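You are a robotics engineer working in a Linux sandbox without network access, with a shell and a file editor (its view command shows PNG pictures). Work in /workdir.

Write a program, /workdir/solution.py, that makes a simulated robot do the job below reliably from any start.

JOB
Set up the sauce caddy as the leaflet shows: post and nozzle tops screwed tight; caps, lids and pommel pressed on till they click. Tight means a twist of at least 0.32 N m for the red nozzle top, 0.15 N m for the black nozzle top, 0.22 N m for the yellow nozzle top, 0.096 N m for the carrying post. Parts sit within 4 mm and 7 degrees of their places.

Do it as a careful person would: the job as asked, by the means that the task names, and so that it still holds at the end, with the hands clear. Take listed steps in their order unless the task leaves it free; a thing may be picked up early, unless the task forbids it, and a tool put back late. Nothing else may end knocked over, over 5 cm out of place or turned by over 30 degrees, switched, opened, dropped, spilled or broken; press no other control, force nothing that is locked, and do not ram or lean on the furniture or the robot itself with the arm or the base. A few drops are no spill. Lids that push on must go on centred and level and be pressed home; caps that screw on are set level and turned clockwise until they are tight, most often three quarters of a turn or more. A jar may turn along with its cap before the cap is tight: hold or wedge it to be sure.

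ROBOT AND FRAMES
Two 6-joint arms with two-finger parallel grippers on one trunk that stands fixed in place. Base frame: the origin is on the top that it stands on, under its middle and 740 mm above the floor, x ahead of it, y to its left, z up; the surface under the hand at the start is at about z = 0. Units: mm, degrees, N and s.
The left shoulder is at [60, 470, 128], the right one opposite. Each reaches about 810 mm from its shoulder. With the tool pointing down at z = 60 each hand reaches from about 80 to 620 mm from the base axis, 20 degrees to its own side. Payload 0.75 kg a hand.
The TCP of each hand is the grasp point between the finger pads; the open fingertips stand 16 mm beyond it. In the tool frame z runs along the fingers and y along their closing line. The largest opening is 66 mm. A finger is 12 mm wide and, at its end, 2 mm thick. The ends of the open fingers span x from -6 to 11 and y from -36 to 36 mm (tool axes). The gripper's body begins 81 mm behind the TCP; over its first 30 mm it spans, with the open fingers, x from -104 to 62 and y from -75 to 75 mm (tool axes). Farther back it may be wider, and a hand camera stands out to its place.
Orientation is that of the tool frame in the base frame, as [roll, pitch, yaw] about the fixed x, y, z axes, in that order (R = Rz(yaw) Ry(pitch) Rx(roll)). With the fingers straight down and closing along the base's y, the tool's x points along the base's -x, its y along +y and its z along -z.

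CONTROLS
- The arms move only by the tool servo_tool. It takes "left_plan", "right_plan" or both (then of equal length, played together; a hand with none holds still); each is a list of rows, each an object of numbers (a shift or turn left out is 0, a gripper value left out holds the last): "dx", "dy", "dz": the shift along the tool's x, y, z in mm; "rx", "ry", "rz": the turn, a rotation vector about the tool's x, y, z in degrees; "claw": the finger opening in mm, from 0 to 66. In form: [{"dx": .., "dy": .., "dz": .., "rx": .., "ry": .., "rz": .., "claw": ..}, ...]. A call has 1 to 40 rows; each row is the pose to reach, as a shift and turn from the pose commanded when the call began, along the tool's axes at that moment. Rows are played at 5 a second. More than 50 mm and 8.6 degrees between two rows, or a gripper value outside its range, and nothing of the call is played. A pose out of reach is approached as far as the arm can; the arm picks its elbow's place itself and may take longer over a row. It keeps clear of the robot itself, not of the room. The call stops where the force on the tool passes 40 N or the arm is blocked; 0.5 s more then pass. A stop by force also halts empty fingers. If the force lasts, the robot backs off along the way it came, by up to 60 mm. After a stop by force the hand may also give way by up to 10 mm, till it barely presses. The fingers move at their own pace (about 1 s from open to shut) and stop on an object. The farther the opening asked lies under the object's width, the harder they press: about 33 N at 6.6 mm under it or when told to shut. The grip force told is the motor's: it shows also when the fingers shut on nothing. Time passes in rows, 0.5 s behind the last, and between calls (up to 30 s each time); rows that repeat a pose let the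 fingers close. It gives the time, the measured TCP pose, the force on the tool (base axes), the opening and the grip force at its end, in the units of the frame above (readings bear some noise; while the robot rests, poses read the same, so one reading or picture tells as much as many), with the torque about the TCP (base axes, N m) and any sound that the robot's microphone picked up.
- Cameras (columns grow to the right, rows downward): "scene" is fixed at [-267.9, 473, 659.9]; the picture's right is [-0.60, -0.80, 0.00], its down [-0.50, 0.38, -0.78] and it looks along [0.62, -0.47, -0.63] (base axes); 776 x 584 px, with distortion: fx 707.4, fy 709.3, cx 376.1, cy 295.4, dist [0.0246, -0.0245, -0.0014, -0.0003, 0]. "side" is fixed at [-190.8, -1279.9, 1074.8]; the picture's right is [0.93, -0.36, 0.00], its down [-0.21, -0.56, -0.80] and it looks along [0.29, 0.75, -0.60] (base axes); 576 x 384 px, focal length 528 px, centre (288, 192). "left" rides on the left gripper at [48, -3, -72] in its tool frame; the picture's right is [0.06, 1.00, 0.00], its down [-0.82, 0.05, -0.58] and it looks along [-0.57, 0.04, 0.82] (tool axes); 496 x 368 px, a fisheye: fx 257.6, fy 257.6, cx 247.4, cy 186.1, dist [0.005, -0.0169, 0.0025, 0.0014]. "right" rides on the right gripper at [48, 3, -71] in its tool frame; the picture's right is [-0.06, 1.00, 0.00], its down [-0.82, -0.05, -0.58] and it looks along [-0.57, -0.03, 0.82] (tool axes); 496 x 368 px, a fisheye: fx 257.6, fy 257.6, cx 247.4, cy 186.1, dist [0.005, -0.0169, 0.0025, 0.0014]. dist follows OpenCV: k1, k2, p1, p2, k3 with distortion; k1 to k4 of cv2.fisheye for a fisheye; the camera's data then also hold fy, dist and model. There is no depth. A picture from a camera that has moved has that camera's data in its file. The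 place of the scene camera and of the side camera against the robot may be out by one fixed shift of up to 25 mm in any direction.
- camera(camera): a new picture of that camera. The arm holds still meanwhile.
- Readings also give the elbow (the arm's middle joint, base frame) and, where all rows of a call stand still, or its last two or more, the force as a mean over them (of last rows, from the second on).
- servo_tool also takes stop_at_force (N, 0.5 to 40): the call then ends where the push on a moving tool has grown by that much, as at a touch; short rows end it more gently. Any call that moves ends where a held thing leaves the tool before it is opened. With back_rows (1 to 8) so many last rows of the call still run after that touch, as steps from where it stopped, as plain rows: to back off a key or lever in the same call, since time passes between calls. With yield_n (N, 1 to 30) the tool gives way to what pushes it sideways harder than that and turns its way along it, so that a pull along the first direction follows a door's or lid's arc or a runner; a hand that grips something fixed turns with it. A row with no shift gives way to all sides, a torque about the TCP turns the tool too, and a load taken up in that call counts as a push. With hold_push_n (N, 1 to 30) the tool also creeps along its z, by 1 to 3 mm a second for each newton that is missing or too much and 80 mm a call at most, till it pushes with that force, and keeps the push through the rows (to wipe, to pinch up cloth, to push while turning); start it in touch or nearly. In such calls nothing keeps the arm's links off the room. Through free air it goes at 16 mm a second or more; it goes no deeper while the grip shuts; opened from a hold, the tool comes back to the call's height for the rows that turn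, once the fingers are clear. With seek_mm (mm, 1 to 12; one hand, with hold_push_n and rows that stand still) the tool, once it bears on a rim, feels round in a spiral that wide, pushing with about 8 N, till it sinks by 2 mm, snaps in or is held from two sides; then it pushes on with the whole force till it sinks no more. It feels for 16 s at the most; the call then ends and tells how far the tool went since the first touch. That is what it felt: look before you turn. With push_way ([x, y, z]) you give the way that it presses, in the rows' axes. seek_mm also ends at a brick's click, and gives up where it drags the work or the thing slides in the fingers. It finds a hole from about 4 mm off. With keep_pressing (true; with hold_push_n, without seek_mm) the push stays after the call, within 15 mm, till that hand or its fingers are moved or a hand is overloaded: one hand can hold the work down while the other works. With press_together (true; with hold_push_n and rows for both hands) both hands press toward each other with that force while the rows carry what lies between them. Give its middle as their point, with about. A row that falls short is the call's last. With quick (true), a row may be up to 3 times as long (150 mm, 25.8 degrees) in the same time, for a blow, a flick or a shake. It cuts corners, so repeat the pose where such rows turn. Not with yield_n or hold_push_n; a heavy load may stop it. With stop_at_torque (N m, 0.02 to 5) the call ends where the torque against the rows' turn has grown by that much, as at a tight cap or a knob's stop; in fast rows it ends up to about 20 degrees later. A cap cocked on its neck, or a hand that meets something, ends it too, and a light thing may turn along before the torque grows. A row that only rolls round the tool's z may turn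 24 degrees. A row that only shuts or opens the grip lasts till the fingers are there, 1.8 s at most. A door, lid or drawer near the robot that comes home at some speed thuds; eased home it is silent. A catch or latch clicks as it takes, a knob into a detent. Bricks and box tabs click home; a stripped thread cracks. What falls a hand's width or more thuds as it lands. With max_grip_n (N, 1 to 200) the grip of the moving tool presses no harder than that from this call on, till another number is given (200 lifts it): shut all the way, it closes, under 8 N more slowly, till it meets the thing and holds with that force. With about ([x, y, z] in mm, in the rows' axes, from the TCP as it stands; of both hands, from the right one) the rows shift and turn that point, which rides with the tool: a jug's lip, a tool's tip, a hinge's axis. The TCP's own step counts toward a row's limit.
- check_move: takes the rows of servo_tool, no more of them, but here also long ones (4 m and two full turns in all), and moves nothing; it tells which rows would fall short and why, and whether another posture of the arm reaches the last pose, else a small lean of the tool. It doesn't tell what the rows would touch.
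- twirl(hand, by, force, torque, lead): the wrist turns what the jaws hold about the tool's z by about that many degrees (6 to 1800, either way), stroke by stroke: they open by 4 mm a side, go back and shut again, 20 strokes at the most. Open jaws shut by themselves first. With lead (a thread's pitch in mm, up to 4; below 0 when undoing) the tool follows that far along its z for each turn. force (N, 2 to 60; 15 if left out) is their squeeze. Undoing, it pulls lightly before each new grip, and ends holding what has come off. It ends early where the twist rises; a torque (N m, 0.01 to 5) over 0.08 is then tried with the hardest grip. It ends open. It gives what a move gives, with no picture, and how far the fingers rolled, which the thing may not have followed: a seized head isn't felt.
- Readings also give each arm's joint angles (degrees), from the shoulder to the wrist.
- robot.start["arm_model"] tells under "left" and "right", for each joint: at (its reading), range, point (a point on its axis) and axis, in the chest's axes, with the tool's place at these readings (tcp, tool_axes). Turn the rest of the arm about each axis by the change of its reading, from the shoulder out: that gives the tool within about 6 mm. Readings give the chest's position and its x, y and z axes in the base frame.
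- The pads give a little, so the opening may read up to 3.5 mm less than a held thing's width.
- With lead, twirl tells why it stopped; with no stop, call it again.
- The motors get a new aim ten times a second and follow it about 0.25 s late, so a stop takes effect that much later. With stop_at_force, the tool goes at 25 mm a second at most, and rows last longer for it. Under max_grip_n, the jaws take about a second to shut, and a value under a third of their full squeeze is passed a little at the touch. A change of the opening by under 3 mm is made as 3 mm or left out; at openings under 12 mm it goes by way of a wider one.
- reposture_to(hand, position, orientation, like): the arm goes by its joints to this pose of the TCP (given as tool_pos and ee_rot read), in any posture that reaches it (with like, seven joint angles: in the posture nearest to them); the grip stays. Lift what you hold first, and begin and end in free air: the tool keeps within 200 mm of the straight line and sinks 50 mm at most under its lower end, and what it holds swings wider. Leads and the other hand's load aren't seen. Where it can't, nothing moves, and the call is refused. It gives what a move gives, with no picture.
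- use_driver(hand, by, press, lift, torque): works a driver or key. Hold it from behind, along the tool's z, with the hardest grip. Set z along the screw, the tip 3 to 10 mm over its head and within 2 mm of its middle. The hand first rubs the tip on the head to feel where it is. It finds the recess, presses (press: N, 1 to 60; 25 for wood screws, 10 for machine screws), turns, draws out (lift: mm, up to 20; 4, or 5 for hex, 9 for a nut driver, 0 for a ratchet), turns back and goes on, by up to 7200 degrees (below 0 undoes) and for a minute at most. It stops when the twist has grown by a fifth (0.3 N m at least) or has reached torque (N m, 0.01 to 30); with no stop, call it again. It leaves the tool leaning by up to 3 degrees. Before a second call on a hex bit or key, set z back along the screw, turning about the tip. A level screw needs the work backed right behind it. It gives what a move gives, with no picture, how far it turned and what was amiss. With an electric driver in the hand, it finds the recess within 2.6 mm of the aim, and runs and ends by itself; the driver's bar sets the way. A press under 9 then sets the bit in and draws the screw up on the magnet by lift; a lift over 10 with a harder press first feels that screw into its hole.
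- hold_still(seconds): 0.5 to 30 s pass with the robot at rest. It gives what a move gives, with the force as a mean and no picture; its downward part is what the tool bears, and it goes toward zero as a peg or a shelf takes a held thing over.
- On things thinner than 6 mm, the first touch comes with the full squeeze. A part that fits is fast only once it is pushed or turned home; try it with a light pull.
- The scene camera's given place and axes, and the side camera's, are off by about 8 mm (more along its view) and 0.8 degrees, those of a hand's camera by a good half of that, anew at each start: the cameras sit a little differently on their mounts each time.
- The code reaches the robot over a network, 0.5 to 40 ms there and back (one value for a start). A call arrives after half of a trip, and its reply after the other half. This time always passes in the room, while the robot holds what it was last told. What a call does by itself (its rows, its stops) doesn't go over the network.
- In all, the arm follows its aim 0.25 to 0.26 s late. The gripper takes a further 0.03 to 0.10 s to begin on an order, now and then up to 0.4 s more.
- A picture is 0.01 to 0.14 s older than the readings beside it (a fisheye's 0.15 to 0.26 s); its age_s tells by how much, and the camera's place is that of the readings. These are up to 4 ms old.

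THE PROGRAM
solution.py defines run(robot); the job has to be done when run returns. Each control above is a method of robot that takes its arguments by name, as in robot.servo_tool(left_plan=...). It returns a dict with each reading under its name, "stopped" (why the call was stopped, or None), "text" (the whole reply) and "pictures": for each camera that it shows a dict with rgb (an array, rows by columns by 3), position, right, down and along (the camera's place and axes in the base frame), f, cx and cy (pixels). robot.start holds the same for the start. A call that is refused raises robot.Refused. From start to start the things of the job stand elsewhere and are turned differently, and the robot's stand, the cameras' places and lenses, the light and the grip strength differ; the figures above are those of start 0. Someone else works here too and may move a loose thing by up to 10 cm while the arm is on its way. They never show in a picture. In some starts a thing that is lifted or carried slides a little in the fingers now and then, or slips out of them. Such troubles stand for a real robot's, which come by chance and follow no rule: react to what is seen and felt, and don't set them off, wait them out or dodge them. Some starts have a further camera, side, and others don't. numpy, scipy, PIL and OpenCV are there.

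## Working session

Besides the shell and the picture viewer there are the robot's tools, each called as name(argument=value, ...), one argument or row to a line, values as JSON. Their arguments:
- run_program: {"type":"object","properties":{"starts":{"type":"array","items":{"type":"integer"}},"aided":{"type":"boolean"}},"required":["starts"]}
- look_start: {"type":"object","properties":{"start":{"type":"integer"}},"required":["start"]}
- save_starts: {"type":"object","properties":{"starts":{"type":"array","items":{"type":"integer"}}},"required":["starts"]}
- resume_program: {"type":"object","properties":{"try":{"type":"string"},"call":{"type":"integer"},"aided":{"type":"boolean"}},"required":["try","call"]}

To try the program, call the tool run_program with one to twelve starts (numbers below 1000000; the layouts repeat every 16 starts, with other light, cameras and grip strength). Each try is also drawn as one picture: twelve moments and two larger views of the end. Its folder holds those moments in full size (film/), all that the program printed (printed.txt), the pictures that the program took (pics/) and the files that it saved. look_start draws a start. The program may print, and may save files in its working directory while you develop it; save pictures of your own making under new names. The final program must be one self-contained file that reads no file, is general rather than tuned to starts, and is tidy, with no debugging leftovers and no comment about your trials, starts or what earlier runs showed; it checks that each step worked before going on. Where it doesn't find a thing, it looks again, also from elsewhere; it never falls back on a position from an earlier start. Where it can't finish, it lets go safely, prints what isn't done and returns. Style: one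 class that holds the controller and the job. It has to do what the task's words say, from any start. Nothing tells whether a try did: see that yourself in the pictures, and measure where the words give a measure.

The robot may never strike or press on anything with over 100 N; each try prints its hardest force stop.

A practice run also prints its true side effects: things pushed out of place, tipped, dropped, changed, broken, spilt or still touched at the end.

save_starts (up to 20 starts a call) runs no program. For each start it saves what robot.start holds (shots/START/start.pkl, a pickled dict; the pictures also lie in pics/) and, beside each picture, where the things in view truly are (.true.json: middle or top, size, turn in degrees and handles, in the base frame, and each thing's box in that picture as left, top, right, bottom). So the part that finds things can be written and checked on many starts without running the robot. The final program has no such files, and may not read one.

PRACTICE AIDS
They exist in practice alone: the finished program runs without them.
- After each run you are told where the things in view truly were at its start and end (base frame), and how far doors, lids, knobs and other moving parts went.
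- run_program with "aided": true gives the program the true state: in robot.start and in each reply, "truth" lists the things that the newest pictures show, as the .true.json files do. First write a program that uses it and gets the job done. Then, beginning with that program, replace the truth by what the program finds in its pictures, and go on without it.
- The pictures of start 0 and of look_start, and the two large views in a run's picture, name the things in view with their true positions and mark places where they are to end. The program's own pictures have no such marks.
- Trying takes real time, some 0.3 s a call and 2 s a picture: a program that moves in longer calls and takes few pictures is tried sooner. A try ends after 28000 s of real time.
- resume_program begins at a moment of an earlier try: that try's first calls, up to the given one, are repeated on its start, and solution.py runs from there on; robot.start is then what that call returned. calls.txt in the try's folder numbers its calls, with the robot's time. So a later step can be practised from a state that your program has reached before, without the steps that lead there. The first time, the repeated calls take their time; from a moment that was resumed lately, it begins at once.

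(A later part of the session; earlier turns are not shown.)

```bash
cd /workdir; wc -l src/*.py; cat src/a_geo.py
```

```text
  137 src/a_geo.py
  384 src/b_vision.py
  253 src/c_sense.py
  327 src/d_move.py
  409 src/e_job.py
  350 src/f_steps.py
 1860 total
"""Sets up the sauce caddy: post, bottles, nozzle tops, tip caps, pots, lids, spoons, pommel.

Lengths are in mm and angles in degrees. Places are given in the caddy's frame: its origin lies
on the table under the stud, and its axes are those of the base.
"""
import contextlib
import itertools
from types import SimpleNamespace

import cv2
import numpy as np
from scipy.sparse.csgraph import dijkstra
from scipy.spatial.transform import Rotation

SIDE = {'left': 1, 'right': -1}
OTHER = {'left': 'right', 'right': 'left'}
EX, EY, EZ = np.eye(3)
DOWN = np.diag([-1.0, 1.0, -1.0])
JOINT_LOW = np.array([-120, -95, 17, -150, 12, -170])
JOINT_HIGH = np.array([120, 66, 165, 150, 121, 170])
OPEN = 66.0


# ---------------------------------------------------------------- poses and arms

def unit(v):
    return v / (np.linalg.norm(v, axis=-1, keepdims=True) + 1e-12)


def turn(vector):
    """Rotation matrices of rotation vectors."""
    v = np.radians(np.asarray(vector, float))
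    angle = np.linalg.norm(v, axis=-1)[..., None, None] / np.pi
    skew = np.cross(np.eye(3), v[..., None, :])
    return np.eye(3) + np.sinc(angle) * skew + np.sinc(angle / 2) ** 2 / 2 * skew @ skew


def about(axis, angle):
    return turn(np.asarray(angle, float)[..., None] * axis)


def turn_vector(rotation):
    return Rotation.from_matrix(rotation).as_rotvec(degrees=True)


def swing(a, b):
    """The least rotation that takes direction a to direction b."""
    normal = np.cross(a, b)
    size = np.linalg.norm(normal)
    return about(normal / size if size > 1e-9 else EX, np.degrees(np.arctan2(size, a @ b)))


def pose(place=(0, 0, 0), rotation=np.eye(3)):
    shape = np.broadcast_shapes(np.shape(place)[:-1], np.shape(rotation)[:-2])
    out = np.zeros(shape + (4, 4))
    out[..., :3, :3], out[..., :3, 3], out[..., 3, 3] = rotation, place, 1
    return out


def inverse(frame):
    back = np.swapaxes(frame[..., :3, :3], -1, -2)
    return pose(-(back @ frame[..., :3, 3:])[..., 0], back)


def carry(frame, points):
    return points @ np.swapaxes(frame[..., :3, :3], -1, -2) + frame[..., None, :3, 3]


def nudged(frame, twist):
    """The frame shifted, and turned about its own origin, along the outer axes."""
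    return pose(frame[..., :3, 3] + twist[..., :3], turn(twist[..., 3:]) @ frame[..., :3, :3])


def twist_between(a, b):
    rotation = b[..., :3, :3] @ np.swapaxes(a[..., :3, :3], -1, -2)
    angles = turn_vector(rotation.reshape(-1, 3, 3)).reshape(rotation.shape[:-1])
    return np.concatenate([b[..., :3, 3] - a[..., :3, 3], angles], -1)


def raised(frame, height):
    return pose(np.asarray(height, float)[..., None] * EZ) @ frame


def facing(yaw, lean=0.0):
    """A tool that points down, leans by lean toward yaw, and whose camera looks toward yaw."""
    return about(EZ, yaw) @ about(EY, -np.asarray(lean, float)) @ DOWN


def level_grid(radius, step):
    count = int(radius / step)
    return step * np.mgrid[-count:count + 1, -count:count + 1, 0:1].reshape(3, -1).T


def level_distance(a, b):
    return np.linalg.norm((a - b)[..., :2], axis=-1)


def shoulder(hand):
    return np.array([60.0, 470.0 * SIDE[hand], 128.0])


def arm_points(hand, q):
    """Elbow, wrist and tool axes at the joint angles q."""
    s = -SIDE[hand]
    upper = about(EZ, s * q[..., 0]) @ about(EY, q[..., 1])
    fore = upper @ about(EY, q[..., 2])
    elbow = shoulder(hand) + upper @ [59.55, 0, 300]
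    tool = fore @ about(EZ, s * q[..., 3]) @ about(EY, q[..., 4]) @ about(EZ, s * q[..., 5])
    return elbow, elbow + 300 * fore[..., 2], tool


def forward(hand, q):
    _, wrist, tool = arm_points(hand, q)
    return pose(wrist + 200 * tool[..., 2], tool)


def backward(hand, frame):
    """Joint angles for tool poses, elbow up; NaN where the arm is too short."""
    s, upper, kink = -SIDE[hand], np.hypot(59.55, 300), np.degrees(np.arctan2(59.55, 300))
    x, y, z = np.moveaxis(frame[..., :3, 3] - 200 * frame[..., :3, 2] - shoulder(hand), -1, 0)
    cosine = (x * x + y * y + z * z - upper ** 2 - 300 ** 2) / (600 * upper)
    bend = np.arccos(np.clip(cosine, -1, 1))
    waist = np.degrees(np.arctan2(y, x))
    lift = np.degrees(np.arctan2(np.hypot(x, y), z)
                      - np.arctan2(300 * np.sin(bend), upper + 300 * np.cos(bend)))
    bend = np.degrees(bend)
    w = np.swapaxes(about(EZ, waist) @ about(EY, lift + bend), -1, -2) @ frame[..., :3, :3]
    wrist = np.degrees([s * np.arctan2(w[..., 1, 2], w[..., 0, 2]),
                        np.arccos(np.clip(w[..., 2, 2], -1, 1)),
                        s * np.arctan2(w[..., 2, 1], -w[..., 2, 0])])
    q = np.stack([s * waist, lift - kink, bend + kink, *wrist], -1)
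    return np.where((cosine > 1)[..., None], np.nan, q)


def joint_room(q):
    """How far the tightest joint is from its limit; negative for a pose out of reach."""
    return np.nan_to_num(np.minimum(q - JOINT_LOW, JOINT_HIGH - q).min(-1), nan=-99.0)
```

```bash
cd /workdir; cat src/d_move.py
```

```text
from c_sense import *


def box_points(low, high, step=14.0):
    """Points on the faces of a box."""
    axes = [np.linspace(a, b, int(np.ceil((b - a) / step)) + 1) for a, b in zip(low, high)]
    points = np.array(np.meshgrid(*axes)).reshape(3, -1).T
    return points[((points == low) | (points == high)).any(1)]


PAD = np.array([0.5, 0, 10.5])
GRIP_WIDTH = {'post': 18, 'bottle': 48, 'nozzle': 40, 'cap': 14, 'pot': 49, 'lid': 57, 'spoon': 8,
              'pommel': 38}
# The +y finger with the jaws shut, in sections: z, x from and to, y from and to.
FINGER = [(16, -2, 6, 0, 2), (11, -4, 9, 0.5, 4.5), (5, -6, 11, 1, 7), (-3, -9, 12, 2, 10.5),
          (-12, -12, 14, 3, 14.5), (-22, -16, 16, 4, 19), (-33, -20, 19, 5, 23),
          (-44, -24, 22, 6, 27), (-55, -28, 30, 7, 30), (-67, -30, 30, 7, 31), (-81, -30, 30, 7, 31)]
FINGER_POINTS = np.array([(x, y, z) for z, x0, x1, y0, y1 in FINGER[:-1]
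                          for x in np.linspace(x0, x1, 3 + (z < -20)) for y in (y0, y1)])
HAND_BOXES = np.array([[(-28, -75, -110), (30, 75, -81)], [(38, -16, -92), (62, 16, -62)],
                       [(-104, -23, -135), (-58, 23, -85)], [(-58, -20, -140), (-28, 20, -110)],
                       [(-34, -38, -170), (36, 38, -110)]])
HAND_POINTS = np.vstack([box_points(*box, step) for box, step in zip(HAND_BOXES, (14, 14, 16, 20, 20))])
# The foot of the left arm as the robot keeps clear of it: x, y, radius, top.
ARM_FOOT = np.array([(60, 470, 114, 88), (60, 470, 82, 175), (-10, 470, 106, 120), (-80, 470, 106, 100)])
STIFFNESS = np.array([0.75, 5.0, 4.4, 0.18, 0.65, 0.18])  # N m a degree


def rod_distance(points, a, b):
    share = np.clip((points - a) @ (b - a) / ((b - a) @ (b - a)), 0, 1)
    return np.linalg.norm(points - a - share[..., None] * (b - a), axis=-1)


def eased(count):
    share = np.arange(1, count + 1) / count
    return 0.55 * share + 0.45 * share ** 2 * (3 - 2 * share)


def joint_play(q):
    """By how much the joints sag under their aim, and by how much friction holds them back."""
    upper = np.radians(q[1])
    out = (59.55 * np.cos(upper) + 300 * np.sin(upper) + 300 * np.sin(upper + np.radians(q[2]))) / 100
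    return (np.array([0, 0.05 - 0.23 * out, -0.45, 0, 0, 0]),
            np.array([0.12, 0.1 + 0.13 * out, 0.36, 0.14, 0.18, 0.12]))


class Trouble(Exception):
    """A step went wrong in a way that a new attempt may mend."""


class Move(Sense):
    # ------------------------------------------------------------ clearance

    def hand_points(self, gap):
        finger = FINGER_POINTS + gap / 2 * EY
        return np.vstack([finger, finger * [1, -1, 1], HAND_POINTS])

    def solids(self, hand, ignore):
        """The things that stand about, as cylinders: the middles of both ends, and the radius."""
        origin = self.arms[hand].model[14:]
        posts = np.vstack([FEET, ARM_FOOT * [1, SIDE[hand], 1, 1]]) - [*origin[:2], 0, 0]
        rows = [(x, y, 0, x, y, top, r) for x, y, r, top in np.vstack([posts, self.fixtures()])]
        for part in self.standing_about(*ignore):
            axis, foot = part.frame[:3, 2], part.frame[:3, 3]
            rows += [(*foot + piece[0][1] * axis, *foot + piece[-1][1] * axis, max(piece)[0])
                     for piece in PROFILES[part.kind]]
        return np.split(np.float32(rows), [3, 6], axis=1)

    def clearance(self, hand, q, gap, load=None, ignore=()):
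        """Least distance between the arm, at each row of joint readings, and all else.

        load is a part and its pose in the tool frame; it counts as a piece of the arm.
        """
        arm = self.arms[hand]
        origin = arm.model[14:]
        elbow, wrist, axes = arm_points(hand, q + joint_errors(arm.model, q))
        local = self.hand_points(gap)
        if load is not None:
            local = np.vstack([local, carry(load[1], skin(load[0].kind, 14, 4))])
            ignore = (*ignore, load[0])
        points = carry(pose(wrist + 200 * axes[..., 2] - origin, axes), local)
        fore = wrist[:, None] + (elbow - wrist)[:, None] * np.linspace(0, 1, 9)[:, None] - origin
        points = np.concatenate([points, fore], 1)
        radii = np.float32(np.append(np.zeros(len(local)), [42, 42, 36, 33, 33, 36, 40, 45, 50]))
        x, y, z = np.float32(np.moveaxis(points, -1, 0), order='C')
        shelf = np.maximum(np.maximum(148 - x, y + 90), abs(z - 425) - 12)
        leaflet = np.maximum(np.maximum(178 + 0.445 * z - 0.89 * x, abs(y) - LEAFLET_EDGE), z - 285)
        outside = np.maximum(np.maximum(TRAY[0, 0] - x, x - TRAY[-1, 0]),
                             np.maximum(TRAY[0, 1] - y, y - TRAY[-1, 1]))
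        rim = np.hypot(np.maximum(abs(outside + 2.5) - 2.5, 0), np.maximum(z - 12, 0))
        floor = z - floor_at(points) + np.append(10 * (local[:, 2] > -20), np.zeros(9))
        least = (np.min([shelf, leaflet, rim, floor, 390 - x], axis=0) - radii).min(1)

        a, b, radius = self.solids(hand, ignore)
        low, high = (np.stack([f(c, axis=1) for c in (x, y, z)], -1)[:, None] for f in (np.min, np.max))
        row, k = np.nonzero(((high > np.minimum(a, b) - radius - 45)
                             & (low < np.maximum(a, b) + radius + 45)).all(-1))
        apart = [c[row] - a[k, i, None] for i, c in enumerate((x, y, z))]
        along = sum(c * unit(b - a)[k, i, None] for i, c in enumerate(apart))
        side = np.sqrt(abs(sum(c * c for c in apart) - along ** 2)) - radius[k]
        end = np.maximum(-along, along - np.linalg.norm(b - a, axis=1)[k, None])
        away = np.where(np.minimum(side, end) > 0, np.sqrt(side ** 2 + end ** 2), np.maximum(side, end))
        np.minimum.at(least, row, (away - radii).min(1))

        other = OTHER[hand]
        elbow, wrist, axes = arm_points(other, self.joints_for(other, self.rest_pose(other)))
        few = np.r_[0:len(local):4, -9:0]
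        for a, b, radius in ((*POLE, 27), (elbow, wrist, 45), (wrist, wrist + 200 * axes[:, 2], 45),
                             (wrist + 85 * axes[:, 2], wrist + 90 * axes[:, 2], 110)):
            away = rod_distance(points[:, few] + origin, a, b) - radius - radii[few]
            least = np.minimum(least, away.min(1))
        return least

    def load(self, hand):
        part = self.arms[hand].held
        return None if part is None else (part, part.in_hand)

    def stretch(self, hand, a, b, step=8.0):
        """Joint readings from a to b, so dense that nothing on the hand skips more than step."""
        size = abs(b - a) @ np.radians([500, 500, 400, 150, 250, 110]) * 0.7
        return np.linspace(a, b, int(size / step) + 2)

    def route(self, hand, start, goal, gap, margin, patience, random_nodes=0):
        """Corners of a clear path through joint space, or None."""
        load = self.load(hand)
        ends = self.clearance(hand, np.array([start, goal]), gap, load)
        ends_at = forward(hand, np.array([start, goal]))

        def clear(a, b):
            q = self.stretch(hand, a, b)
            apart = np.linalg.norm(forward(hand, q)[:, None, :3, 3] - ends_at[:, :3, 3], axis=-1)
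            wanted = np.minimum(margin, (ends - 1.5 + 0.15 * apart).min(1))
            return all((self.clearance(hand, q[k], gap, load) >= wanted[k]).all()
                       for k in (slice(None, None, 6), slice(None)))

        def drawn_back(q):
            frame = forward(hand, q)
            inward = unit((shoulder(hand) - frame[:3, 3]) * [1, 1, 0])
            shifts = [up * EZ + back * inward for up in (25, 55, 90, 140, 200)
                      for back in (0, 25, 60, 110, 170)]
            shifts += [-far * frame[:3, 2] for far in (40, 90)]
            shifts += [far * frame[:3, 0] * [1, 1, 0] for far in (-70, -30, 30, 70)]
            trials = np.vstack([backward(hand, pose(np.array(shifts)) @ frame),
                                self.dice.normal(q, [6, 8, 8, 12, 12, 25], (random_nodes, 6))])
            trials = trials[joint_room(trials) > 0]
            return trials[self.clearance(hand, trials, gap, load) > margin] if len(trials) else trials

        if clear(start, goal):
            return [goal]
        home = self.joints_for(hand, self.rest_pose(hand))
        nodes = np.vstack([start, goal, drawn_back(start), drawn_back(goal), home,
                           np.append(home[:5], start[5]), np.append(home[:5], goal[5])])
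        costs = (abs(nodes[:, None] - nodes) * [1.5, 1.5, 1, 1, 1, 1]).max(-1) + 12
        checked = {(0, 1): False}
        costs[0, 1] = np.inf
        for _ in range(patience):
            total, before = dijkstra(np.where(np.isinf(costs), 0, costs), indices=0,
                                     return_predecessors=True)
            if np.isinf(total[1]):
                break
            chain = [1]
            while chain[0] != 0:
                chain.insert(0, before[chain[0]])
            for edge in zip(chain, chain[1:]):
                if edge not in checked:
                    checked[edge] = clear(*nodes[list(edge)])
                if not checked[edge]:
                    costs[edge] = np.inf
                    break
            else:
                return list(nodes[chain[1:]])
        return None

    def rest_pose(self, hand):
        return pose(np.array([235, 300 * SIDE[hand], 290]) - self.arms[hand].model[14:], DOWN)

    # ------------------------------------------------------------ moving

    def call(self, tool, **arguments):
        try:
            self.now = getattr(self.robot, tool)(**arguments)
        except self.robot.Refused as refusal:
            raise Trouble(f'a move was refused: {refusal}') from None
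        self.clicked |= any(word in str(self.now.get('heard')) for word in ('click', 'snap'))
        return self.now

    def anchor(self, hand):
        """Makes the robot's commanded pose known again, in free air."""
        self.arms[hand].aim, self.arms[hand].adrift = self.reading(hand), False
        with contextlib.suppress(Trouble):
            self.call('reposture_to', hand=hand,
                      position=[float(v) for v in self.now[hand + '_tool_pos']],
                      orientation=[float(v) for v in self.now[hand + '_ee_rot']])

    def send(self, hand, aims, claw=None, **options):
        """Plays commanded poses; tells whether all of them were played."""
        arm, poses = self.arms[hand], [self.arms[hand].aim]
        for aim in aims:
            twist = twist_between(poses[-1], aim)
            count = int(max(np.linalg.norm(twist[:3]) / 48, np.linalg.norm(twist[3:]) / 8.0)) + 1
            poses += list(nudged(poses[-1], np.arange(1, count + 1)[:, None] / count * twist))
        poses = np.array(poses[1:])
        while len(poses):
            rows = twist_between(np.eye(4), inverse(arm.aim) @ poses[:40])
            jumps = np.linalg.norm(np.diff(rows[:, 3:], axis=0), axis=1)
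            rows = rows[:1 + np.append(jumps > 8.55, True).argmax()]
            plan = [dict(zip(('dx', 'dy', 'dz', 'rx', 'ry', 'rz'), map(float, row))) for row in rows]
            if claw is not None:
                plan[0]['claw'] = float(np.clip(claw, 0, OPEN))
            reply = self.call('servo_tool', **{hand + '_plan': plan}, **options)
            arm.aim, poses = poses[len(rows) - 1], poses[len(rows):]
            short = reply['stopped'] or 'out of reach' in reply['text']
            if short:
                arm.aim, arm.adrift = self.reading(hand), True
            self.check_gap(hand)
            if short:
                return False
        return True

    def check_gap(self, hand):
        arm, part = self.arms[hand], self.arms[hand].held
        if part is not None and self.gap(hand) < GRIP_WIDTH[part.kind] / 2:
            arm.held, part.frame, part.in_hand = None, self.tool(hand) @ part.in_hand, None
            raise Trouble(f'the {part.name} has slipped out')

    def follow(self, hand, path, rest=0, free=True, strain=0.0, **options):
        """Leads the joints through these readings, with an aim ahead to beat their friction.

        In free air it learns from where they end how far off their aim is just now.
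        """
        arm, aims = self.arms[hand], []
        start = held = self.joints(hand)
        way, run = arm.way * [0, 0.8, 0.8, 0, 0, 0], np.zeros(6)
        for q in path:
            step = np.where(abs(q - held) > 0.02, q - held, 0)
            run = np.where(step * run < 0, 0, run) + step
            way, held = np.where(run, np.sign(run), way), held + step
            sag, friction = joint_play(q)
            way = np.where(abs(strain) > 0.3 * friction, np.sign(strain), way)
            aims.append(forward(hand, q + sag + arm.drift + way * friction + strain))
        played, arm.way = self.send(hand, aims + aims[-1:] * rest, **options), np.sign(way)
        if played and free:
            lead, moved = backward(hand, arm.aim) - self.joints(hand) - sag, self.joints(hand) - start
            arm.drift = np.where((moved * way > 0.05) | (abs(run) > 0.8),
                                 lead - np.sign(way) * friction,
                                 np.clip(arm.drift, lead - friction, lead + friction))
        return played

    def travel(self, hand, goal, claw=None, rest=1):
        """Takes the tool to a pose by a path that is clear of everything."""
        arm, other = self.arms[hand], self.arms[OTHER[hand]]
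        if not other.parked:
            self.park(OTHER[hand])
        arm.parked = False
        if arm.adrift:
            self.anchor(hand)
        arm.drift = 0.6 * arm.drift
        here, there = self.joints(hand), self.joints_for(hand, goal)
        gap = max(self.gap(hand), claw or 0)
        routes = (self.route(hand, here, there, gap, *care)
                  for care in ((14, 40), (8, 80), (3, 200), (2, 400, 60)))
        corners = joint_room(there) > -1 and next(filter(None, routes), None)
        if not corners:
            raise Trouble('no clear way for the arm')
        path = []
        for a, b in zip([here] + corners, corners):
            whole = forward(hand, np.linspace(a, b, 9))
            steps = 8 * twist_between(whole[:-1], whole[1:])
            count = max(np.linalg.norm(steps[:, :3], axis=1).max() / 34,
                        np.linalg.norm(steps[:, 3:], axis=1).max() / 6.2, abs(b - a).max() / 9)
            path += list(a + (b - a) * eased(int(count) + 1)[:, None])
        if not self.follow(hand, path, claw=claw, rest=rest):
            raise Trouble('the arm was stopped on its way')

    def park(self, hand):
        self.travel(hand, self.rest_pose(hand), rest=0)
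        self.arms[hand].parked = True

    def slide(self, hand, goal, step=12.0, **options):
        """Takes the tool toward a pose in a straight line, as far as the arm reaches."""
        here = self.tool(hand)
        twist = twist_between(here, goal)
        count = int(max(np.linalg.norm(twist[:3]) / step, np.linalg.norm(twist[3:]) / 5)) + 1
        path = self.joints_for(hand, nudged(here, eased(count)[:, None] * twist))
        path = path[:np.append(joint_room(path) > -4, False).argmin()]
        return len(path) > 0 and self.follow(hand, path, **options)

    def miss(self, hand, goal, point=10 * EZ):
        """How far a point that rides with the tool is from where the goal would have it."""
        return carry(self.tool(hand), point[None])[0] - carry(goal, point[None])[0]

    def settle(self, hand, goal, point=10 * EZ, within=(0.5, 0.5, 0.8), tries=8):
        """Corrects the tool till that point is where the goal has it."""
        for _ in range(tries):
            if (abs(self.miss(hand, goal, point)) < within).all():
                break
            self.slide(hand, goal)
        return self.miss(hand, goal, point)

    def claw(self, hand, opening, rows=2, **options):
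        self.send(hand, [self.arms[hand].aim] * rows, claw=opening, **options)
        return self.gap(hand)

    def roll(self, hand, by, step=20.0, rest=0, **options):
        """Turns the last joint alone, clockwise as seen along the tool; tells if it got there."""
        arm = self.arms[hand]
        count = int(np.ceil(abs(by) / step))
        rows = [{'rz': float(by * min(k + 1, count) / count)} for k in range(count + rest)]
        stopped = self.call('servo_tool', **{hand + '_plan': rows}, **options)['stopped']
        arm.aim = self.reading(hand) if stopped else arm.aim @ pose(rotation=about(EZ, by))
        return not stopped

    def rolled(self, hand):
        """The last joint's angle, clockwise as seen along the tool."""
        return -SIDE[hand] * self.joints(hand)[5]

    def bear(self, hand, goal, force, point=PAD, **options):
        """Strains the joints so that the tool, if it is held at the goal, exerts this force."""
        q, model, spot = self.joints_for(hand, goal), self.arms[hand].model, pose(point)
        here = self.modelled(hand, q, model) @ spot
        levers = twist_between(here, self.modelled(hand, q + 0.01 * np.eye(6), model) @ spot) / 0.01
        strain = np.degrees(levers[:, :3] @ force) / 1000 / STIFFNESS
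        return self.follow(hand, [q], free=False, strain=strain, **options)

    def twist(self, hand):
        """The torque with which the wrist turns clockwise."""
        return -float(self.reading(hand)[:3, 2] @ self.now[hand + '_moment'])
```

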